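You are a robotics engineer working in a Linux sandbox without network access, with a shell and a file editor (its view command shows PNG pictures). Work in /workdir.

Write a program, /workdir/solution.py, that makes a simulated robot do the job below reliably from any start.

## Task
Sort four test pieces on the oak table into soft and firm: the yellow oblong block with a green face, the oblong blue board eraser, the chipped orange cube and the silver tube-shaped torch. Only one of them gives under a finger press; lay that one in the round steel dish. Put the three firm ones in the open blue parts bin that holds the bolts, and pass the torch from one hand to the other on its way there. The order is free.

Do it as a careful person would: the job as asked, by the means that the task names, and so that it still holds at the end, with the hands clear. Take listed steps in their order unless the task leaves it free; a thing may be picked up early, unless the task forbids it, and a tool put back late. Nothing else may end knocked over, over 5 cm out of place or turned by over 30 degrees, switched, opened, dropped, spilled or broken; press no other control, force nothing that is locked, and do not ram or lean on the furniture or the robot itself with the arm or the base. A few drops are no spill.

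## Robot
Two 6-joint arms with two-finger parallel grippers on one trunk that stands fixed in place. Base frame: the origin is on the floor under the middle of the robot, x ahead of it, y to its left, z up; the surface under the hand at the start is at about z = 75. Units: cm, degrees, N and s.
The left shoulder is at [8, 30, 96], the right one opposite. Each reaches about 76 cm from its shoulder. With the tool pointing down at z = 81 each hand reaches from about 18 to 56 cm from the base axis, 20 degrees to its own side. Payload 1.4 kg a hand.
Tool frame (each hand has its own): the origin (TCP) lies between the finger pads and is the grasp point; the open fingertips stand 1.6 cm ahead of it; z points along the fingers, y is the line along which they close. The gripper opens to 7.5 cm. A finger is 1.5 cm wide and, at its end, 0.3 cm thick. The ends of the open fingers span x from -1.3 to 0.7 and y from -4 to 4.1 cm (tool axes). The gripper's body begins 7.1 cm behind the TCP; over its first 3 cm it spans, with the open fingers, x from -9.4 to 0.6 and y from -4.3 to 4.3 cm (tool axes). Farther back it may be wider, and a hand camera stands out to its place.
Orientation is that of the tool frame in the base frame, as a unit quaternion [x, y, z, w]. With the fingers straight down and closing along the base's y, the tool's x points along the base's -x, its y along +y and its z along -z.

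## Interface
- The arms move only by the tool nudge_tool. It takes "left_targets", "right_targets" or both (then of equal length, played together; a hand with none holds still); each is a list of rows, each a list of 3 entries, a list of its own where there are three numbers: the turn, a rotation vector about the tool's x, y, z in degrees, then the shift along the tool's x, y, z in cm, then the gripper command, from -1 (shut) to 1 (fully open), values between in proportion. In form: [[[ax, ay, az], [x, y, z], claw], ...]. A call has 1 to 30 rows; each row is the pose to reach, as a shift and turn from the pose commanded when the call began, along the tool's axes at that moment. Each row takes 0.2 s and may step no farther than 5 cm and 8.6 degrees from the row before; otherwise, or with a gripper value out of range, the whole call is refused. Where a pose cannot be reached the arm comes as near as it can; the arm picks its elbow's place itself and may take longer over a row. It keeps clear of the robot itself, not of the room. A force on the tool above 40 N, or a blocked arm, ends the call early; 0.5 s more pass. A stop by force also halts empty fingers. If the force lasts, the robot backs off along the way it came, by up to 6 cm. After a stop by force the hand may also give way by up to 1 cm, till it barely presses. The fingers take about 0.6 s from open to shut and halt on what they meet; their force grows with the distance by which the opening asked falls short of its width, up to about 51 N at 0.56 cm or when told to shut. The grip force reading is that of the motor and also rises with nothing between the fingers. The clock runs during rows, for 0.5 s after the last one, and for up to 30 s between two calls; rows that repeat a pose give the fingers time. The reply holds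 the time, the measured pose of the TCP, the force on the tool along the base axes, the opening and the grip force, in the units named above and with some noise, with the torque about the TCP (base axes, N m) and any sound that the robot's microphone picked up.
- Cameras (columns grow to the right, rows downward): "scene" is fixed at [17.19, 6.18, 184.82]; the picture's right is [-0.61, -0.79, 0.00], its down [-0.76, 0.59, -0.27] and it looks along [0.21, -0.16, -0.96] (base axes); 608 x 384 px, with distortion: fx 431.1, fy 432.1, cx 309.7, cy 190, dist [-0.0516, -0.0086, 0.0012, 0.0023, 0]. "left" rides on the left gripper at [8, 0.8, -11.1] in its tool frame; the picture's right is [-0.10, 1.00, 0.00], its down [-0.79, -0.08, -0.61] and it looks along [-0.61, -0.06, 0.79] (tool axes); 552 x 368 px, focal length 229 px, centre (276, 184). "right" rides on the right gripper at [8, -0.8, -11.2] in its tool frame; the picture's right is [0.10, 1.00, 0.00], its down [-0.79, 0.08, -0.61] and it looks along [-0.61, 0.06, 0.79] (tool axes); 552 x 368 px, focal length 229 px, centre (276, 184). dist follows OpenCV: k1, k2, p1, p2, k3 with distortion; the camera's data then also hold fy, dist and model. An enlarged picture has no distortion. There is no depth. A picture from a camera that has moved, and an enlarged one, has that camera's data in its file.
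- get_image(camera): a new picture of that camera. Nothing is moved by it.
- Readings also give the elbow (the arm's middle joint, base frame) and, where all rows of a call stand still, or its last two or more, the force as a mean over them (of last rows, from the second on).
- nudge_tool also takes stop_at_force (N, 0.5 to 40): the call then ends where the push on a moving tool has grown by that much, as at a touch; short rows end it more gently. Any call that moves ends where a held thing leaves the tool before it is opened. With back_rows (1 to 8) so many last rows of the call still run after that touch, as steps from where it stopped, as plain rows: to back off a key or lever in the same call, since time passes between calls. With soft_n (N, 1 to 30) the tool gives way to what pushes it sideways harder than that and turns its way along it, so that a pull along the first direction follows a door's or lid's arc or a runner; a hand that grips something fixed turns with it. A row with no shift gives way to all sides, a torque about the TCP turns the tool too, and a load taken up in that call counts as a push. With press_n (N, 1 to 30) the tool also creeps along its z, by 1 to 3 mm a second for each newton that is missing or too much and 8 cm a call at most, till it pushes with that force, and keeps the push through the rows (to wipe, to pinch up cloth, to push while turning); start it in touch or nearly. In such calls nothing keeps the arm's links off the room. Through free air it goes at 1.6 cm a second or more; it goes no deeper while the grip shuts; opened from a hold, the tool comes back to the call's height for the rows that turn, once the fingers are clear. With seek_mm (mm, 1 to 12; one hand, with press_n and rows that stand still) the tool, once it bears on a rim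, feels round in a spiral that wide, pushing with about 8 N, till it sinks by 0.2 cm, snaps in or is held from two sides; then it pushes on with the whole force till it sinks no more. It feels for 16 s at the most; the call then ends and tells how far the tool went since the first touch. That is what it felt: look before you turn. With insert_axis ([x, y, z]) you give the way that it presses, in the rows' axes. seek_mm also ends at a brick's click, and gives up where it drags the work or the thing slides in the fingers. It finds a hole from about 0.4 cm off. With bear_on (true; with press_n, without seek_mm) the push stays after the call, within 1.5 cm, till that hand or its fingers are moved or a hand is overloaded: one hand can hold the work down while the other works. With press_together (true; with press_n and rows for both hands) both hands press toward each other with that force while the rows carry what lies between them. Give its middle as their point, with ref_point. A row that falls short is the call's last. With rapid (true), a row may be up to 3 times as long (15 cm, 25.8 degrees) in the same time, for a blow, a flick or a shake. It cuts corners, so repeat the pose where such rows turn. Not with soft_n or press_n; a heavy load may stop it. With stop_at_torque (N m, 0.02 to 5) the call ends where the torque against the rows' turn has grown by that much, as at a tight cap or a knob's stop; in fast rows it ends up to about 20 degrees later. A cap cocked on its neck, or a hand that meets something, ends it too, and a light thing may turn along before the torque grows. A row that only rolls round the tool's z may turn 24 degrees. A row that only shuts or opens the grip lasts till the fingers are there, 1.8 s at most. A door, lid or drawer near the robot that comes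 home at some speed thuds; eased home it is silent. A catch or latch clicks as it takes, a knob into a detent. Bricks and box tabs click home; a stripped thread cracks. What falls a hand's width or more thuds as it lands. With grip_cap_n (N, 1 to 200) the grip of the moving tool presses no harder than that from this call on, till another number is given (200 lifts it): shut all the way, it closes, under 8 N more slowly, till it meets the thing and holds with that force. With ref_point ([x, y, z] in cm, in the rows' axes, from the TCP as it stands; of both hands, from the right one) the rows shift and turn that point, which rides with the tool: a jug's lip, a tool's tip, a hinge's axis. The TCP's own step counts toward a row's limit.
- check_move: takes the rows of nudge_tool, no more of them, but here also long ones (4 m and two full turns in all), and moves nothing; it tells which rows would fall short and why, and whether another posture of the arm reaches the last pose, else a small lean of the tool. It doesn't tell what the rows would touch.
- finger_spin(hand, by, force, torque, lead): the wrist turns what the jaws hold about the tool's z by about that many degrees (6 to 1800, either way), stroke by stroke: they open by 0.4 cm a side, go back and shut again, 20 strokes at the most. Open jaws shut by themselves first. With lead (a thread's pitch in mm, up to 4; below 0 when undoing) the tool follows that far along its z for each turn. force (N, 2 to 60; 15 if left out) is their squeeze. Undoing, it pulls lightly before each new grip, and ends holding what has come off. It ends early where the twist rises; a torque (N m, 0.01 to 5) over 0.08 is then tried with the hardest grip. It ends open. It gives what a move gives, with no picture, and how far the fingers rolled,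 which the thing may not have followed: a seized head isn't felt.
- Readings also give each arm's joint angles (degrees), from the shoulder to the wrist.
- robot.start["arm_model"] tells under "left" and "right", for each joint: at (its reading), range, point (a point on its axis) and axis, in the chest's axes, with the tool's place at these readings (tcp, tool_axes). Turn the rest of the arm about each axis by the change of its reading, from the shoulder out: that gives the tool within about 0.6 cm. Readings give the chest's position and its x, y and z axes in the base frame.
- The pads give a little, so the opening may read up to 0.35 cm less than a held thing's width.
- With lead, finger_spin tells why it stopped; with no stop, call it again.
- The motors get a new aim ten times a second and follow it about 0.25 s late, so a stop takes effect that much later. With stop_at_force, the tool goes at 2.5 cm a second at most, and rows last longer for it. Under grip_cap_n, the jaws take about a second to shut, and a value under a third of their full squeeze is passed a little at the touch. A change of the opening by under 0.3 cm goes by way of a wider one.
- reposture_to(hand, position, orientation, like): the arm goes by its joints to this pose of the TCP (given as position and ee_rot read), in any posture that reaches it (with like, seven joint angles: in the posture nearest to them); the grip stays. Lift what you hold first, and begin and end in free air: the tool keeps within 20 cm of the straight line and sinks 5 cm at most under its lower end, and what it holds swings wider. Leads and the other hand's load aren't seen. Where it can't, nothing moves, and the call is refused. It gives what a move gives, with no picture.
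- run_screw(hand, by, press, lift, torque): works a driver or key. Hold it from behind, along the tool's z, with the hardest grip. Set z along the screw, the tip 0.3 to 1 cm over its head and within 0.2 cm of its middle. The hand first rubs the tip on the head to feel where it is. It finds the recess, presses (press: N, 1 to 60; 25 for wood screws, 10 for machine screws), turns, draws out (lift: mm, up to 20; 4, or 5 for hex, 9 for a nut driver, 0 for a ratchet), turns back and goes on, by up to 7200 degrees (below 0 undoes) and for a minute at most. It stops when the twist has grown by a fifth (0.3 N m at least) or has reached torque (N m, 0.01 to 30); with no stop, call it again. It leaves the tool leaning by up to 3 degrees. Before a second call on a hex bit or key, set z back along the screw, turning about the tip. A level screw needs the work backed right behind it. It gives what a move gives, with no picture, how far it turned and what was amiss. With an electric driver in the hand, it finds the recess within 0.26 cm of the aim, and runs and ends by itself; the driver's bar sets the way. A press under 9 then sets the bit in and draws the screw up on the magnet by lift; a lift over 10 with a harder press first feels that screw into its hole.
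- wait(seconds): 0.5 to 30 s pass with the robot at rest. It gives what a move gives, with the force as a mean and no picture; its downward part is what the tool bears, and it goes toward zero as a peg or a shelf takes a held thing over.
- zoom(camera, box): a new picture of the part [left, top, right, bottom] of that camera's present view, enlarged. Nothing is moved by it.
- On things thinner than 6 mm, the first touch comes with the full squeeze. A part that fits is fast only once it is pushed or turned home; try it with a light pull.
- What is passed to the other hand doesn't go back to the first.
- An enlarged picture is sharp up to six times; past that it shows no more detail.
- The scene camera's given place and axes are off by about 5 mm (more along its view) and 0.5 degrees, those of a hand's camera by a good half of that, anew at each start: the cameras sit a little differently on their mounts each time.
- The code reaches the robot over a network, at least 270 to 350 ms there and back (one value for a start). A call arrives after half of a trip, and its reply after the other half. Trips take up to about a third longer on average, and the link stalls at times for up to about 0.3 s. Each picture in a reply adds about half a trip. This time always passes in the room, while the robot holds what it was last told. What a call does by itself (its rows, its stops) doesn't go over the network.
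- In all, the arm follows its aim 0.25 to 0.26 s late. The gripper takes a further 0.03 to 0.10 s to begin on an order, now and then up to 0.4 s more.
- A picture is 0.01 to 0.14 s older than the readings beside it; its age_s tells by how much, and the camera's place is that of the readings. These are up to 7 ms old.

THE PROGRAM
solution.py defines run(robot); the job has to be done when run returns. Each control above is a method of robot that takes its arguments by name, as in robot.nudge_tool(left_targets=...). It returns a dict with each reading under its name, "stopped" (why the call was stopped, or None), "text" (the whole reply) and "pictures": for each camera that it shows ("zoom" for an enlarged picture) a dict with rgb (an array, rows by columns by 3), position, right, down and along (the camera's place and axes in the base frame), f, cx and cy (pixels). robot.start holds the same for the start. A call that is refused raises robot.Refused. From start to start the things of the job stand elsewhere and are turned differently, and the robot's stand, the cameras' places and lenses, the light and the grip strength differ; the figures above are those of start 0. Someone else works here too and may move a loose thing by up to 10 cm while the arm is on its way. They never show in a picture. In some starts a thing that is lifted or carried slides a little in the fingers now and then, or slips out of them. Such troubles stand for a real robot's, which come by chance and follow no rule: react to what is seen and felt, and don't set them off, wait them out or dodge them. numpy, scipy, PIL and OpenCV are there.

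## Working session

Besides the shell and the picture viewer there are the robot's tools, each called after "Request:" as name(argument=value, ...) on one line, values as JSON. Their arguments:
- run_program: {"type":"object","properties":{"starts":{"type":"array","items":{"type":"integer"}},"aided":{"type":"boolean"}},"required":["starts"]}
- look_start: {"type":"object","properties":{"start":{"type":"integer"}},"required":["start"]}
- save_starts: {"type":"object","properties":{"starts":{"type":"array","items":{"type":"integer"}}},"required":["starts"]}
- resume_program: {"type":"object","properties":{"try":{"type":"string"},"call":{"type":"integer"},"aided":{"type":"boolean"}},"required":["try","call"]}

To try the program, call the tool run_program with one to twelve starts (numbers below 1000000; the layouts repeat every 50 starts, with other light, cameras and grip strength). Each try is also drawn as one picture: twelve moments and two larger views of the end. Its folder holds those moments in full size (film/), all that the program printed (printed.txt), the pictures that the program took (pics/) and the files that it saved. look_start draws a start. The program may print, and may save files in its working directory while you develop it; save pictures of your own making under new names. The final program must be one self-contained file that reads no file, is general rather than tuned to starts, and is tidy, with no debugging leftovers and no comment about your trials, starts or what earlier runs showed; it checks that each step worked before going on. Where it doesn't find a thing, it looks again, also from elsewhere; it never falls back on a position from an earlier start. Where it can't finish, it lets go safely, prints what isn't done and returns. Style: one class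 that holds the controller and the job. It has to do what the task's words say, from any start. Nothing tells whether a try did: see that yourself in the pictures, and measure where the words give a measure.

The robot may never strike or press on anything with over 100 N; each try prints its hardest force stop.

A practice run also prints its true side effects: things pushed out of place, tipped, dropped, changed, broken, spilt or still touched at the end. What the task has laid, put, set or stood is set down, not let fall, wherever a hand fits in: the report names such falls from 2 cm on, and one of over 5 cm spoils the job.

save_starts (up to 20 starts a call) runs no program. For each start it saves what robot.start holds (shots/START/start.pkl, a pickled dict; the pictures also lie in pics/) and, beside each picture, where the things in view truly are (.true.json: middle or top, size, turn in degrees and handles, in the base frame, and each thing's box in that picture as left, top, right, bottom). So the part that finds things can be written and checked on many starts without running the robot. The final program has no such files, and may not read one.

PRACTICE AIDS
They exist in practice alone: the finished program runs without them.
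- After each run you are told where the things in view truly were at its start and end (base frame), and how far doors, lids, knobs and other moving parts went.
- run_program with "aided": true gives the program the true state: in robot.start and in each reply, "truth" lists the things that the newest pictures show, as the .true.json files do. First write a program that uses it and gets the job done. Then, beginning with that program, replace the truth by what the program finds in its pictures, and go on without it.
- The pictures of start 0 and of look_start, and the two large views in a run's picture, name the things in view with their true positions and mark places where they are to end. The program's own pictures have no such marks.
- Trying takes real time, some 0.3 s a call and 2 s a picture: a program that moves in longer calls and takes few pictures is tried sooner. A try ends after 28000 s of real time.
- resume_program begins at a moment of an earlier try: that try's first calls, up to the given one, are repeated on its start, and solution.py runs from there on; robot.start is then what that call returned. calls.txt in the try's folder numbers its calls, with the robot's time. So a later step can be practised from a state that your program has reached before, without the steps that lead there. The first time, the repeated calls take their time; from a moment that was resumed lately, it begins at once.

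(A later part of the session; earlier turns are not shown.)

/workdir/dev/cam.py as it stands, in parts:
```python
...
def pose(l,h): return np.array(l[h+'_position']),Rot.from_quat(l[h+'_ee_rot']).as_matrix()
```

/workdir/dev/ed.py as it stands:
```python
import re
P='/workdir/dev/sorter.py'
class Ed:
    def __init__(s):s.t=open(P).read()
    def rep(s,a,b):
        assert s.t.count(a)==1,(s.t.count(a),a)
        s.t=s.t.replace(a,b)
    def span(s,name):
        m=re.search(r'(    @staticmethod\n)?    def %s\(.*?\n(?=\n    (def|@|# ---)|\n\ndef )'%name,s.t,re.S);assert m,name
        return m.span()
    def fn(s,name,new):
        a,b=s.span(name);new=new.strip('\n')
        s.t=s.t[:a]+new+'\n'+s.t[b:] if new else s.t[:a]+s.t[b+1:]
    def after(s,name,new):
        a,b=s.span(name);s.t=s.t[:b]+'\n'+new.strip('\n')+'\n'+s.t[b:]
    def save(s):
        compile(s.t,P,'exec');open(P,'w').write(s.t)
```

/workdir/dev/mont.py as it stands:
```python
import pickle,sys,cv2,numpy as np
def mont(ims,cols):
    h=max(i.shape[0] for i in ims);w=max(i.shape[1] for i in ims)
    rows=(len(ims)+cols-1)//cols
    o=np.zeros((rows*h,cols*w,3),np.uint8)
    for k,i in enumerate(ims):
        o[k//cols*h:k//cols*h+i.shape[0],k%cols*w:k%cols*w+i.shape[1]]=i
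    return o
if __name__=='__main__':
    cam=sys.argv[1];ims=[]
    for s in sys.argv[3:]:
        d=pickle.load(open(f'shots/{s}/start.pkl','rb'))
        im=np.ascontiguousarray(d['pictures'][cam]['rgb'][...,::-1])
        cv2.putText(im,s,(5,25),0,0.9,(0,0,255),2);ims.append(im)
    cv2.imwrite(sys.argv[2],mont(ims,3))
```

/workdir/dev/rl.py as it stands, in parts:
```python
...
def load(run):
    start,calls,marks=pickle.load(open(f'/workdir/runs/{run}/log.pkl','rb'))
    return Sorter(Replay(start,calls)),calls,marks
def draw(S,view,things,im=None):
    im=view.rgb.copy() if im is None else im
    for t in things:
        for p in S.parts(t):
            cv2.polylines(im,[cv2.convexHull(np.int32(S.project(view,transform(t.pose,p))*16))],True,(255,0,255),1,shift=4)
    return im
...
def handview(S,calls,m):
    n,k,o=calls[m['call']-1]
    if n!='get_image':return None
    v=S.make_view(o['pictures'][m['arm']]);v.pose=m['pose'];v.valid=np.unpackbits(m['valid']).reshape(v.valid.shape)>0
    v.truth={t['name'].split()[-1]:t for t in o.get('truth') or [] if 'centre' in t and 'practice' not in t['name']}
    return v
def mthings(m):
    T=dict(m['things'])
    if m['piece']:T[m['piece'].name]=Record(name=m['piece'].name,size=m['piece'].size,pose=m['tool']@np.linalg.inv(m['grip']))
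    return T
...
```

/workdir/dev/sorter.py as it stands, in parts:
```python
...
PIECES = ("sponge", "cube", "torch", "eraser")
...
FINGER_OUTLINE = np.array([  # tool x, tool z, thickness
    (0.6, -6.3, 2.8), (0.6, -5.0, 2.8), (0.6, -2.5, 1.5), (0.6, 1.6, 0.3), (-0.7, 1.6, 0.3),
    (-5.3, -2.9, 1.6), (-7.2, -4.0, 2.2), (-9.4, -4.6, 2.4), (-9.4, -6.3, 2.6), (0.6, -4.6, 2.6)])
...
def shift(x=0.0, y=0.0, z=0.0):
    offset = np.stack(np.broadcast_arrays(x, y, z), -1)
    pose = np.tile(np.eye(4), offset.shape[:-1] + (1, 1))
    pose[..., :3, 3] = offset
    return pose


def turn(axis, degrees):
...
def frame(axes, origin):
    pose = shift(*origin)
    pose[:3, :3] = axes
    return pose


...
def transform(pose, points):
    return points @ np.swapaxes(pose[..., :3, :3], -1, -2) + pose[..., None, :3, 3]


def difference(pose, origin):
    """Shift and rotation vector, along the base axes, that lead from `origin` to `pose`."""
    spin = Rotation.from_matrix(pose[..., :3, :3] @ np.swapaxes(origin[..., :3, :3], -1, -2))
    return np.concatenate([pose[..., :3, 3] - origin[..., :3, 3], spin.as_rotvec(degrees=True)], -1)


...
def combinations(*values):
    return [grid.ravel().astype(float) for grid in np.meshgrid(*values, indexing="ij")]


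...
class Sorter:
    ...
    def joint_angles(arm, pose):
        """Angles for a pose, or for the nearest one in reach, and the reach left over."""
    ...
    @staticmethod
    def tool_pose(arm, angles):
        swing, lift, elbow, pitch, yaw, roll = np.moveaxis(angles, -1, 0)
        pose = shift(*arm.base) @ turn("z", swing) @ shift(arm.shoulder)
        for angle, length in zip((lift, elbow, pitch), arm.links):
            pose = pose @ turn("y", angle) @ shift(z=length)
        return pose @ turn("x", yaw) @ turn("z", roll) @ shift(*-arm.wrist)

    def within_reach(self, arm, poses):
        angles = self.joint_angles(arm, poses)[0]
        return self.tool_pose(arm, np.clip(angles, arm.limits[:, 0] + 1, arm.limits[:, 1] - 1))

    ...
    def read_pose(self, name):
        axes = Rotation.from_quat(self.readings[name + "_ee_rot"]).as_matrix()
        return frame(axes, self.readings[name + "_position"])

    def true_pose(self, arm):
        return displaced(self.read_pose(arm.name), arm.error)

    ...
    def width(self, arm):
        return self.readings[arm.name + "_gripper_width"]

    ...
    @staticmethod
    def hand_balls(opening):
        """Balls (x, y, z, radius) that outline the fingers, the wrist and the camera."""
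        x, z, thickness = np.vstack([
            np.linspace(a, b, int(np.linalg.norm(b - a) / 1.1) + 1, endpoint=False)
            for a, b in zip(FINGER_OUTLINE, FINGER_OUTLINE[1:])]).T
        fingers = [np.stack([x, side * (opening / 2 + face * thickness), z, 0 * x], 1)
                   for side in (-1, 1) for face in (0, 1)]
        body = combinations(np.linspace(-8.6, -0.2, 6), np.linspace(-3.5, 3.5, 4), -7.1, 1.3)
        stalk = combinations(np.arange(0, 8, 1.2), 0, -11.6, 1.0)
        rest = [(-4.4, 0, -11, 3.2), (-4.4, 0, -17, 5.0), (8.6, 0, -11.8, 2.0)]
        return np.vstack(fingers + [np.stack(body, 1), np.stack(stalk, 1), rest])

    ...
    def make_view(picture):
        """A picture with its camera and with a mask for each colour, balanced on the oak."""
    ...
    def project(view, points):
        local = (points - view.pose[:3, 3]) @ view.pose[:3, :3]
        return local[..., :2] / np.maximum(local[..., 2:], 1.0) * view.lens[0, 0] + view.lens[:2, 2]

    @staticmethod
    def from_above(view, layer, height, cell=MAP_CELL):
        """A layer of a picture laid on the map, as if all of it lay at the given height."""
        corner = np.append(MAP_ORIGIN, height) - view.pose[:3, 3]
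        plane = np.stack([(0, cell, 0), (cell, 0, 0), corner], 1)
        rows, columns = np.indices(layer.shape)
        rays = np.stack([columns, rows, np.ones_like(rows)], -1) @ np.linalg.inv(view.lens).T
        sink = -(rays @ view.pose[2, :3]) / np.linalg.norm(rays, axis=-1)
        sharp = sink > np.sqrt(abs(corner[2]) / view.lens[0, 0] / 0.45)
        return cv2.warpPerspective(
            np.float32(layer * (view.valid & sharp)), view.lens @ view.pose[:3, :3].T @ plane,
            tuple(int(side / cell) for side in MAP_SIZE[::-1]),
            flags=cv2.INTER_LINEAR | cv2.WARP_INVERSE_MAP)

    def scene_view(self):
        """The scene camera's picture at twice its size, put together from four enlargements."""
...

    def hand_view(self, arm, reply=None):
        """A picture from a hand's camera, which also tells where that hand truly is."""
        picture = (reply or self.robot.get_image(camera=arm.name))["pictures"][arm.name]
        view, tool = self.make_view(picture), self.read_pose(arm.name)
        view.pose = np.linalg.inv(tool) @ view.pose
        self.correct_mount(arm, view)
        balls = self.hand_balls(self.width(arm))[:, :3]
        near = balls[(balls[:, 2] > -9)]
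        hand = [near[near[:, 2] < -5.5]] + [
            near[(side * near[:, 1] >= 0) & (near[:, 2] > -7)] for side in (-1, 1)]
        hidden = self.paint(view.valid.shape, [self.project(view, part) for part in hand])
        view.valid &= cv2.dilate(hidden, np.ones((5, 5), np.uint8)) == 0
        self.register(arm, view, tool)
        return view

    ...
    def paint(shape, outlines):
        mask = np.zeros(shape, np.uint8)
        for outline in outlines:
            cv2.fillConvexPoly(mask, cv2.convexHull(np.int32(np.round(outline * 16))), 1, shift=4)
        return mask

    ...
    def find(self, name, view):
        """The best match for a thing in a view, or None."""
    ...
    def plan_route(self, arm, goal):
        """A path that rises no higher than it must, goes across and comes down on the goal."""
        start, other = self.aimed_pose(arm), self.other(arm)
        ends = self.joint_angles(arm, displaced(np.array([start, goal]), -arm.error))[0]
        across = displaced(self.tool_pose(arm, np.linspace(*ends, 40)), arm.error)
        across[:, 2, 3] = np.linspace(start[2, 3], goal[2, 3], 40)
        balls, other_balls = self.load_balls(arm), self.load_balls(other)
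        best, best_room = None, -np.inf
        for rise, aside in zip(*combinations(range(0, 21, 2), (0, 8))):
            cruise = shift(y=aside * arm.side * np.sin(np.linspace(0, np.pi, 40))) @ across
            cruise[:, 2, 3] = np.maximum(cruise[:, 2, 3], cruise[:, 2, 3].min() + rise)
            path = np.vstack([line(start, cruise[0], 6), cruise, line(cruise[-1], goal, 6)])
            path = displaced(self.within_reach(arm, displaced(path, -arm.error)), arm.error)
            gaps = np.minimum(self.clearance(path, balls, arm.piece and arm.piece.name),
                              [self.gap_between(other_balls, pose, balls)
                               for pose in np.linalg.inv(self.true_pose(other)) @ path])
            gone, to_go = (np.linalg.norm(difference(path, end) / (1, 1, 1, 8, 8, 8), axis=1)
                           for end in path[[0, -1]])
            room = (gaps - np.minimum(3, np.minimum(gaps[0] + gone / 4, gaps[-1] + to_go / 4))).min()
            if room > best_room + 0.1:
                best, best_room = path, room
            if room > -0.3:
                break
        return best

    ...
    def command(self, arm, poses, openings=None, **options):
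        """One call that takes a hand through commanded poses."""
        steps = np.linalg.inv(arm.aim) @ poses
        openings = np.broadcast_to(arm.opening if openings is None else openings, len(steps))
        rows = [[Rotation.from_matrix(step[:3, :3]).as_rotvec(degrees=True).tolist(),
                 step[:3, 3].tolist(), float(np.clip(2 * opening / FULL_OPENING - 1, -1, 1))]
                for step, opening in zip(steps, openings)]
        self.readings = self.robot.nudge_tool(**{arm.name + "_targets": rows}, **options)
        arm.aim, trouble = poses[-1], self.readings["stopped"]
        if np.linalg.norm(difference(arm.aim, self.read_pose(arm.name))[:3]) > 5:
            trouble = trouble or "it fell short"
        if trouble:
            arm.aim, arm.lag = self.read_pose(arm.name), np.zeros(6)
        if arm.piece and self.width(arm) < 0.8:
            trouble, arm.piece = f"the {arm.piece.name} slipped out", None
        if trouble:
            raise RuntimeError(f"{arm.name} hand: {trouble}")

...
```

View /workdir/view/a.png

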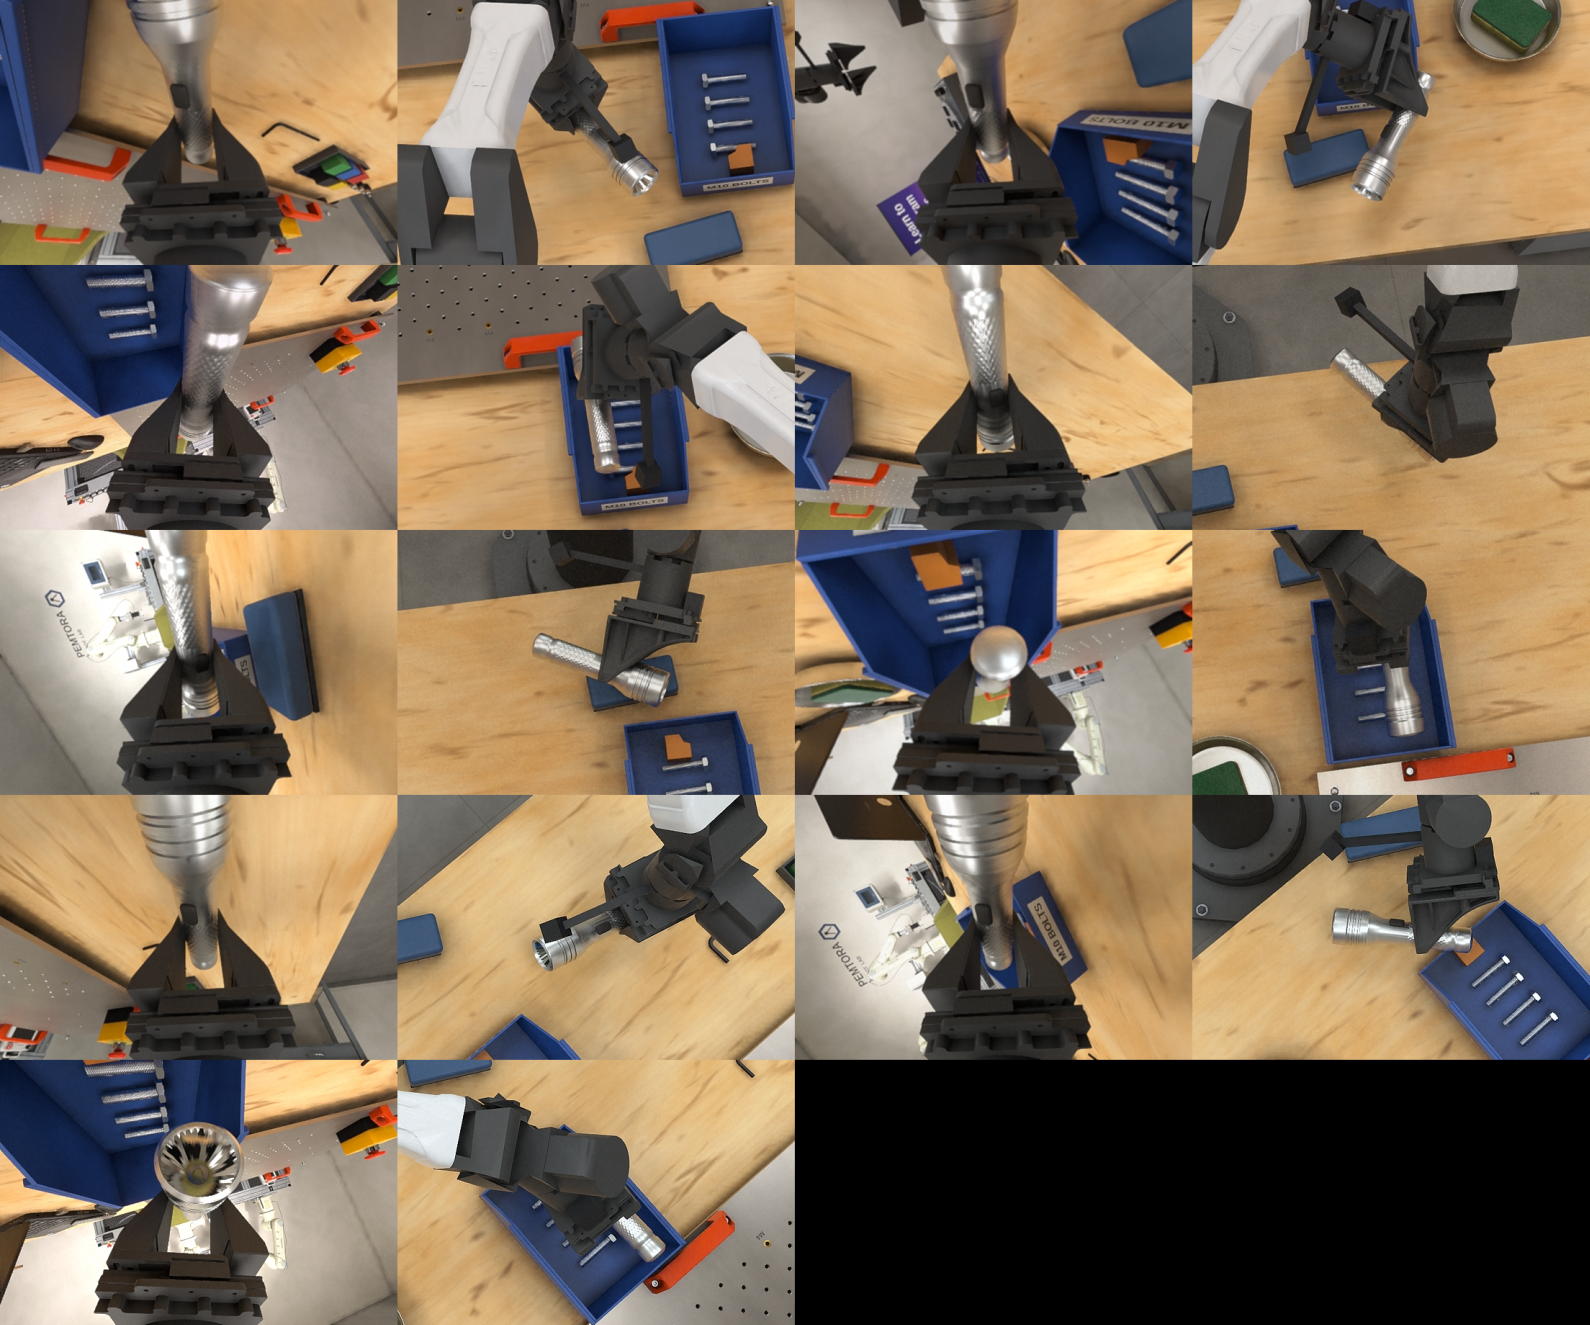

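```bash
cd /workdir; python3 - <<'E'
import sys;sys.path.insert(0,'/workdir/dev')
from ed import *
e=Ed()
e.fn('hand_balls','''
    @staticmethod
    def hand_parts(opening):
        """Balls (x, y, z, radius) that outline each finger, the body, the camera and the wrist."""
        x, z, thickness = np.vstack([
            np.linspace(a, b, int(np.linalg.norm(b - a) / 1.1) + 1, endpoint=False)
            for a, b in zip(FINGER_OUTLINE, FINGER_OUTLINE[1:])]).T
        fingers = [np.vstack([np.stack([x, side * (opening / 2 + face * thickness), z, 0 * x], 1)
                              for face in (0, 1)]) for side in (-1, 1)]
        body = combinations(np.linspace(-8.6, -0.2, 6), np.linspace(-3.5, 3.5, 4), -7.1, 1.3)
        camera = [(x, 0, -11.6, 1.0) for x in np.arange(0, 8, 1.2)] + [(8.6, 0, -11.8, 2.0)]
        wrist = [(-4.4, 0, -11, 3.2), (-4.4, 0, -17, 5.0)]
        return fingers + [np.stack(body, 1), np.array(camera), np.array(wrist)]

    def hand_balls(self, opening):
        return np.vstack(self.hand_parts(opening))
''')
e.after('from_above','''
    def blank_arms(self, view):
        """Marks as unknown what the arms hide in a view from the scene camera."""
        octagon = turn("z", np.arange(0, 360, 45))[:, None, :3, 0] @ view.pose[:3, :3].T
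        for arm in self.arms:
            tool = self.true_pose(arm)
            parts = [(transform(tool, part[:, :3]), part[:, 3:] + 0.4)
                     for part in self.hand_parts(self.width(arm))]
            joints = self.chain(arm, self.joint_angles(arm, self.read_pose(arm.name))[0])
            parts += [(np.array([a[:3, 3], b[:3, 3]]), 6.5) for a, b in zip(joints, joints[1:4])]
            view.valid &= self.paint(view.valid.shape, [
                self.project(view, np.vstack(points + octagon * radii)) for points, radii in parts]) == 0
        return view
''')
e.fn('tool_pose','''
    @staticmethod
    def chain(arm, angles):
        """Poses of the shoulder, the ends of the three links and the tool."""
        swing, lift, elbow, pitch, yaw, roll = np.moveaxis(angles, -1, 0)
        poses = [shift(*arm.base) @ turn("z", swing) @ shift(arm.shoulder)]
        for angle, length in zip((lift, elbow, pitch), arm.links):
            poses.append(poses[-1] @ turn("y", angle) @ shift(z=length))
        return poses + [poses[-1] @ turn("x", yaw) @ turn("z", roll) @ shift(*-arm.wrist)]
''')
e.rep('self.tool_pose(arm, np.clip(angles, arm.limits[:, 0] + 1, arm.limits[:, 1] - 1))','self.chain(arm, np.clip(angles, arm.limits[:, 0] + 1, arm.limits[:, 1] - 1))[-1]')
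e.rep('self.tool_pose(arm, np.linspace(*ends, 40))','self.chain(arm, np.linspace(*ends, 40))[-1]')
e.save()
E
cat > dev/data.py <<'E'
import sys,glob,os;sys.path.insert(0,'/workdir/dev')
from rl import *
def tpose(t,name,off,guess):
    c=np.array(t['centre'])+off
    if name=='torch' and t.get('handles'):
        d=np.array(t['handles'][0])-t['centre'];p=-np.degrees(np.arcsin(np.clip(d[2]/np.linalg.norm(d),-1,1)))
        return shift(*c)@turn('z',t['yaw'])@turn('y',p)
    if t.get('tilt')==0:return shift(*c)@turn('z',t['yaw'])
    return frame(guess[:3,:3],c)
def cases(runs,callers,names=None):
    for r in runs:
        S,calls,marks=load(r)
        T0={t['name'].split()[-1]:t for o in [S.robot.start]+[c[2] for c in calls[:6]] for t in o.get('truth') or [] if 'centre' in t and 'practice' not in t['name']}
        S.scene=S.scene_view()
        offs=[]
        for n in('bin','sponge','eraser','torch'):
            f=S.find(n,S.scene)
            if f and n in T0:offs.append(f.pose[:3,3]-T0[n]['centre'])
        off=np.mean(offs,0)
        for m in marks:
            if m['caller'] not in callers or names and m['name'] not in names:continue
            v=handview(S,calls,m);i=m['call']
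            S.readings=[c[2] for c in calls[:i] if c[0]=='nudge_tool'][-1]
            arm=S.arms[m['arm']=='right'];arm.error=difference(m['tool'],S.read_pose(arm.name))
            arm.piece,arm.grip=m['piece'],m['grip'];S.things=m['things']
            views=[v];tr=dict(v.truth)
            if i<len(calls) and calls[i][0]=='zoom':
                views.append(S.blank_arms(S.make_view(calls[i][2]['pictures']['zoom'])))
                tr.update({t['name'].split()[-1]:t for t in calls[i][2].get('truth') or [] if 'centre' in t and 'practice' not in t['name']})
            t=mthings(m)[m['name']]
            if m['name'] in tr:yield S,arm,f'{r[:3]}_{r[9:]}:{i}',t,views,tpose(tr[m['name']],m['name'],off,t.pose)
def runs(*pats):return sorted(os.path.basename(os.path.dirname(p)) for q in pats for p in glob.glob(f'/workdir/runs/{q}/log.pkl'))
E
python3 - <<'E'
import sys;sys.path.insert(0,'/workdir/dev')
from data import *
import copy
out=[];ims=[]
for S,arm,tag,t,views,tp in cases(runs('007*','008*'),['check_hold']):
    out.append((tag,t,views,tp,S.true_pose(arm)))
    if t.name=='torch' and len(ims)<20 and tag[4] in '0246':
        for v in views:
            im=v.rgb.copy();im[~v.valid]//=2;im[~v.valid,0]+=60
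            ims.append(draw(S,v,[Record(name=t.name,size=t.size,pose=tp)],im)[:368,:552])
pickle.dump(out,open('/tmp/hold.pkl','wb'));print(len(out))
save('a',cv2.resize(mont(ims,4),None,fx=.6,fy=.6,interpolation=cv2.INTER_AREA))
E
```

```text
33
```

View /workdir/view/a.png

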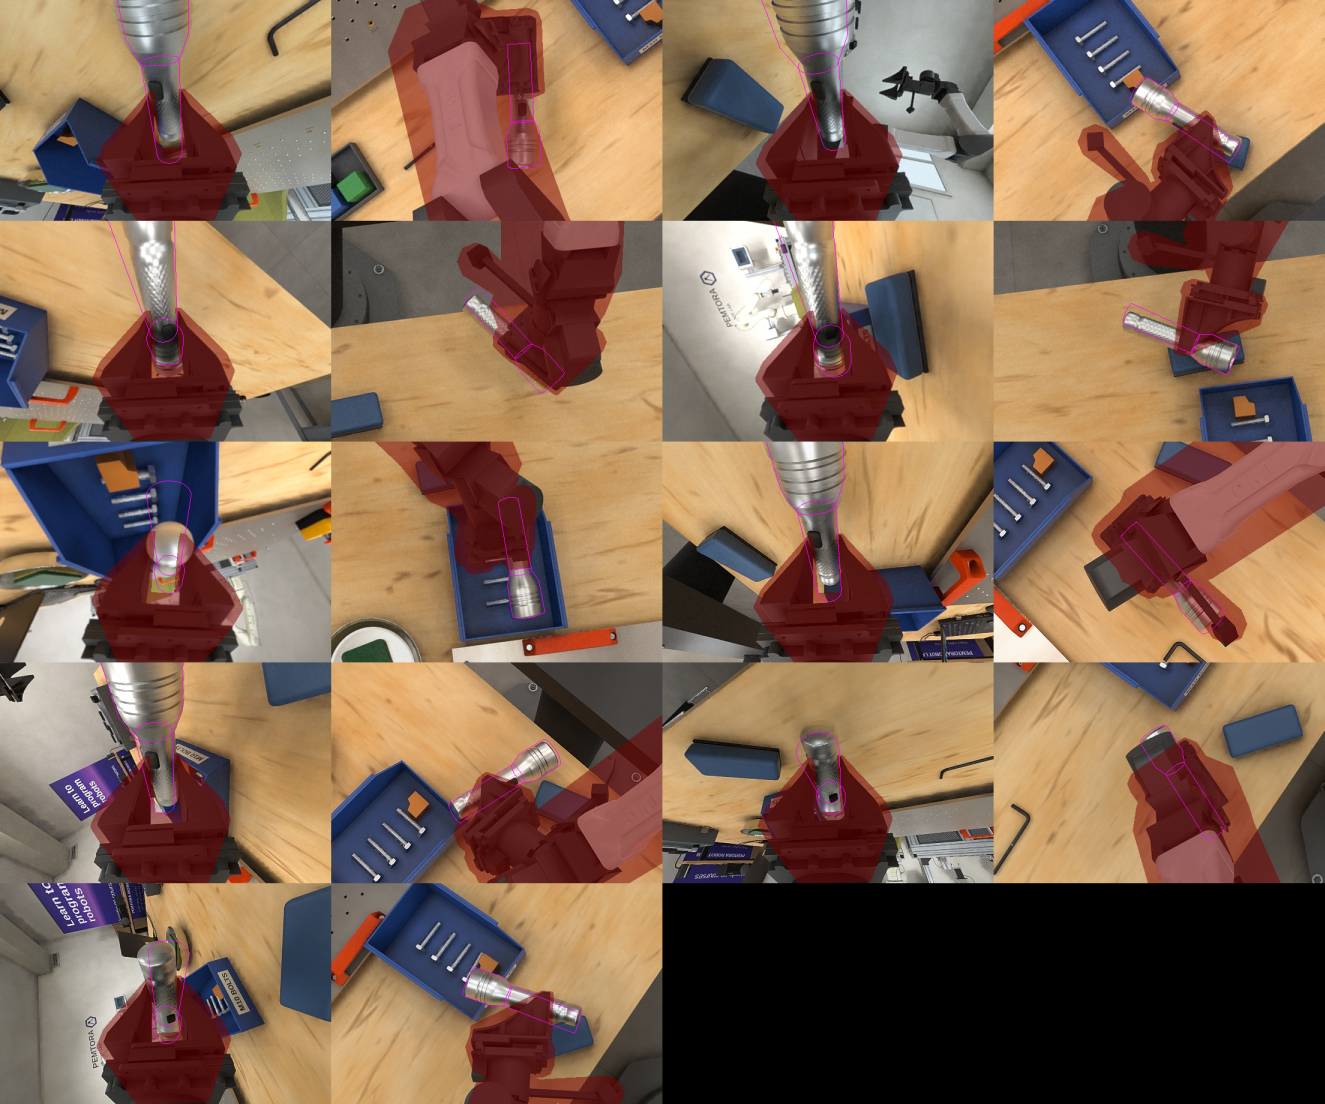

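```bash
cd /workdir; python3 - <<'E'
import sys;sys.path.insert(0,'/workdir/dev')
from ed import *
e=Ed()
e.rep('''np.array([a[:3, 3], b[:3, 3]]), 6.5) for a, b in zip(joints, joints[1:4])]
''','''np.array([a[:3, 3], b[:3, 3]]), 5.3) for a, b in zip(joints, joints[1:4])]
            parts += [(transform(joints[3], np.array([(0, 0, 0), (-6, 0, 0)])), 4.2)]
''')
e.rep('''        balls = self.hand_balls(self.width(arm))[:, :3]
        near = balls[(balls[:, 2] > -9)]
        hand = [near[near[:, 2] < -5.5]] + [
            near[(side * near[:, 1] >= 0) & (near[:, 2] > -7)] for side in (-1, 1)]
        hidden = self.paint(view.valid.shape, [self.project(view, part) for part in hand])
        view.valid &= cv2.dilate(hidden, np.ones((5, 5), np.uint8)) == 0
''','''        self.blank_hand(arm, view)
''')
e.after('hand_view','''
    def blank_hand(self, arm, view):
        """Marks as unknown what a hand hides from its camera; fingers hide no firm piece they hold."""
        parts = [part[:, :3] for part in self.hand_parts(self.width(arm))[:3]]
        parts[2] = np.vstack([part[part[:, 2] < -5.5] for part in parts])
        in_front = parts[2:] if arm.piece and not self.soft[arm.piece.name] else parts
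        hidden = self.paint(view.valid.shape, [self.project(view, part) for part in in_front])
        view.valid &= cv2.dilate(hidden, np.ones((5, 5), np.uint8)) == 0
''')
e.save()
p='dev/data.py';s=open(p).read()
s=s.replace("""            views=[v]""","""            S.soft={n:n=='sponge' for n in PIECES};P=v.pose;v.pose=np.linalg.inv(m['tool'])@P;v.valid[:]=True;S.blank_hand(arm,v);v.pose=P
            views=[v]""")
s=s.replace("""        d=np.array(t['handles'][0])-t['centre'];p=-np.degrees(np.arcsin(np.clip(d[2]/np.linalg.norm(d),-1,1)))
""","""        r=np.radians(t['tilt']);ext=np.diff(t['foot_top_z'])[0] if 'foot_top_z' in t else 4.4
        p=np.degrees(np.arcsin(np.clip((ext-4.4*(abs(np.sin(r))+abs(np.cos(r))))/16.7,0,1)))*np.sign(t['centre'][2]-t['handles'][0][2])
""")
open(p,'w').write(s)
E
cat > dev/mkdata.py <<'E'
from data import *
def slim(v,n):
    v.colours={k:v.colours[k] for k in {n,'oak','dish','dark'}};v.shade=None;return v
for fn,callers in(('hold',['check_hold']),('lie',['confirm'])):
    out=[(tag,t,[slim(v,t.name) for v in views],tp,S.true_pose(arm)) for S,arm,tag,t,views,tp in cases(runs(*sys.argv[1:]),callers)]
    pickle.dump(out,open(f'/tmp/{fn}.pkl','wb'));print(len(out))
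E
python3 dev/mkdata.py '007*' '008*'
cat > dev/t_fit.py <<'E'
from data import *
import time
S=load('007_start1')[0]
def scorer(thing,views,CW=1.,EW=1.,e0=0.02,hp=4,sig=0.15,shr=0.25,reach=6):
    parts=S.parts(thing);W=[]
    for view in views:
        pixels=S.project(view,transform(thing.pose,np.vstack(parts)))
        scale=view.lens[0,0]/np.linalg.norm((thing.pose-view.pose)[:3,3])
        low,high=np.clip([pixels.min(0)-reach*scale,pixels.max(0)+reach*scale],0,view.valid.shape[::-1]).astype(int)
        crop=np.s_[low[1]:high[1],low[0]:high[0]]
        valid=np.float32(view.valid[crop]);valid[[0,1,-2,-1]]=0;valid[:,[0,1,-2,-1]]=0
        own=np.float32(view.colours[thing.name][crop])
        if thing.name in('torch','eraser'):own=np.maximum(own,0.6*view.colours['dish'][crop]).astype(np.float32)
        if thing.name=='torch' and shr:
            k=2*int(shr*scale+.5)+1;own=cv2.dilate(own,cv2.getStructuringElement(cv2.MORPH_ELLIPSE,(k,k)))
        gy,gx=np.gradient(sum(cv2.GaussianBlur(own,(0,0),s*scale)*s*scale*1.25 for s in(sig,3*sig)))
        G=(gx+1j*gy)*valid
        L=np.log(cv2.GaussianBlur(view.rgb[crop].astype(np.float32),(0,0),1.2)+15)
        gy,gx=np.gradient(L,axis=(0,1));g=gx+1j*gy;en=(abs(g)**2).sum(-1)
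        F=(g*g).sum(-1)/(0.5*en+cv2.GaussianBlur(en,(0,0),hp)+e0**2)
        F=(cv2.GaussianBlur(F.real,(0,0),1.5)+1j*cv2.GaussianBlur(F.imag,(0,0),1.5))*valid
        W.append((view,low,G,F,scale))
    def score(pose):
        tot=0
        placed=[transform(pose,p) for p in parts]
        for view,low,G,F,scale in W:
            m=S.paint(G.shape,[S.project(view,p)-low for p in placed])
            for c in cv2.findContours(m,cv2.RETR_EXTERNAL,cv2.CHAIN_APPROX_NONE)[0]:
                x,y=c[::2,0].T;z=x+1j*y;t=(np.roll(z,-2)-np.roll(z,2))/4;n=t*-1j
                tot+=(CW*np.vdot(n,G[y,x]).real+EW*np.vdot(n*n/(abs(n)+1e-6),F[y,x]).real)/scale
        return tot
    return score
def descend(f,x,moves):
    steps=np.stack(combinations(*[(-1,0,1)]*len(moves)),1);steps=steps[np.isin(np.abs(steps).sum(1),(1,2))]@moves
    best=f(x)
    for sc in(0.5,0.25,0.12):
        for _ in range(8):
            s=[f(x+sc*d) for d in steps]
            if max(s)<=best:break
            best,x=max(s),x+sc*steps[np.argmax(s)]
    return best,x
if __name__=='__main__':
  kw=eval('dict(%s)'%(sys.argv[1] if len(sys.argv)>1 else ''));ims=[]
  for tag,t,views,tp,tool in pickle.load(open('/tmp/hold.pkl','rb')):
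    if len(sys.argv)>2 and t.name not in sys.argv[2]:continue
    t0=time.time();sc=scorer(t,views,**kw);held=np.linalg.inv(tool)@t.pose
    pose=lambda q:tool@shift(q[0],0,q[1])@turn('y',q[2])@held
    f=lambda q:sc(pose(q))-0.5*np.linalg.norm(q/(1,1,10))
    grid=np.stack(combinations(np.arange(-3,3.1,1),np.arange(-2,3.1,1),range(-50,51,10)),1)
    s=np.array([f(q) for q in grid])
    res=sorted([descend(f,grid[i],np.diag([1,1,10.])) for i in np.argsort(-s)[:4]],key=lambda r:-r[0]);b,q=res[0]
    err=lambda P:((P-tp)[:3,3]@tool[:3,:3])[[0,2]].round(1)
    print(tag,t.name,'nominal err',err(t.pose),'fit err',err(pose(q)),'pitch',round(q[2]),'score %.1f -> %.1f'%(sc(t.pose),b),'%.1fs'%(time.time()-t0))
    for v in views:ims.append(draw(S,v,[Record(name=t.name,size=t.size,pose=pose(q))])[:340,100:480])
  save('a',cv2.resize(mont(ims,8),None,fx=.5,fy=.5,interpolation=cv2.INTER_AREA))
E
python3 dev/t_fit.py
```

```text
33
51
007_0:19 sponge nominal err [-0.3 -0.5] fit err [-0.2  0.4] pitch 1 score 33.6 -> 41.2 0.2s
007_0:50 cube nominal err [-0.1 -0.1] fit err [ 0.1 -0.1] pitch 5 score 14.4 -> 16.6 0.2s
007_1:22 sponge nominal err [-0.7  0.3] fit err [0.2 1.8] pitch 21 score 16.9 -> 38.0 0.2s
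007_1:53 cube nominal err [-0.3 -0.4] fit err [-0.6 -0.6] pitch 0 score 14.2 -> 17.6 0.2s
007_1:83 torch nominal err [0.1 0. ] fit err [0.  0.3] pitch 2 score 43.4 -> 44.6 0.2s
007_1:86 torch nominal err [ 0.3 -0. ] fit err [0.3 0.2] pitch 2 score 46.3 -> 51.0 0.2s
007_1:107 torch nominal err [-0.5 -0.2] fit err [0.  0.3] pitch 5 score 31.0 -> 40.9 0.2s
007_1:137 eraser nominal err [-0.1 -0.1] fit err [-0.3  0.1] pitch 0 score 25.0 -> 27.9 0.2s
008_0:18 sponge nominal err [-0.5 -0.4] fit err [-0.2  0.1] pitch 4 score 24.9 -> 33.4 0.2s
008_0:49 cube nominal err [-0.1  0.1] fit err [0.  0.1] pitch 0 score 17.1 -> 17.8 0.2s
008_0:77 torch nominal err [ 1.3 -0.3] fit err [ 0.7 -0.2] pitch 2 score 28.3 -> 31.6 0.2s
008_0:81 torch nominal err [ 1.3 -0.3] fit err [-0.   0.3] pitch 2 score 24.3 -> 41.8 0.2s
008_2:19 sponge nominal err [-0.5 -1.5] fit err [1.1 0.8] pitch 22 score 9.7 -> 30.1 0.2s
008_2:66 cube nominal err [-0.2  0.1] fit err [-0.2  0.1] pitch 6 score 18.6 -> 18.8 0.2s
008_2:94 torch nominal err [-0.   0.1] fit err [-0.4  0.3] pitch -2 score 35.8 -> 40.2 0.2s
008_2:97 torch nominal err [0.2 0.2] fit err [0.1 0.4] pitch -1 score 39.4 -> 46.8 0.2s
008_2:114 torch nominal err [-0.   0.2] fit err [0.6 1.6] pitch 15 score 12.8 -> 37.3 0.2s
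008_2:147 eraser nominal err [-0.2 -0.2] fit err [-0.  0.] pitch 0 score 31.7 -> 40.1 0.2s
008_3:19 sponge nominal err [0.5 0.3] fit err [0.8 1. ] pitch 0 score 12.2 -> 33.4 0.2s
008_3:53 cube nominal err [-1.6 -1.6] fit err [-0.3  0. ] pitch 2 score 7.9 -> 14.3 0.2s
008_4:19 sponge nominal err [-0.4 -0.2] fit err [-0.5  0.9] pitch 1 score 20.0 -> 26.5 0.2s
008_4:47 cube nominal err [0.3 0.1] fit err [0.1 0.2] pitch -5 score 15.6 -> 17.2 0.2s
008_4:78 torch nominal err [ 1.2 -0.2] fit err [-0.1  0.6] pitch 4 score 31.8 -> 34.1 0.3s
008_4:81 torch nominal err [ 1.5 -0.5] fit err [-0.   0.4] pitch 2 score 20.8 -> 41.6 0.3s
008_5:19 sponge nominal err [ 0.  -0.6] fit err [-0.1  0.3] pitch 0 score 18.8 -> 26.8 0.2s
008_5:55 cube nominal err [-0.2  0. ] fit err [ 0.1 -0. ] pitch 9 score 11.7 -> 13.9 0.2s
008_5:83 torch nominal err [ 1.2 -0.2] fit err [-0.1  0.5] pitch 2 score 30.7 -> 40.6 0.3s
008_5:86 torch nominal err [ 1.  -0.2] fit err [-0.   0.3] pitch 2 score 36.9 -> 52.9 0.3s
008_5:101 torch nominal err [ 1.1 -1.1] fit err [0.6 1.3] pitch 11 score 5.2 -> 36.3 0.3s
008_6:19 sponge nominal err [-0.4 -0.3] fit err [-0.3 -0.3] pitch -5 score 22.7 -> 27.1 0.2s
008_6:56 cube nominal err [-0.  -0.1] fit err [-0.  -0.2] pitch 1 score 16.7 -> 16.7 0.2s
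008_6:83 torch nominal err [-1.   0.4] fit err [0.  0.3] pitch -1 score 16.7 -> 24.3 0.2s
008_6:86 torch nominal err [-1.1  0.4] fit err [-0.   0.4] pitch -4 score 20.6 -> 43.1 0.2s
```

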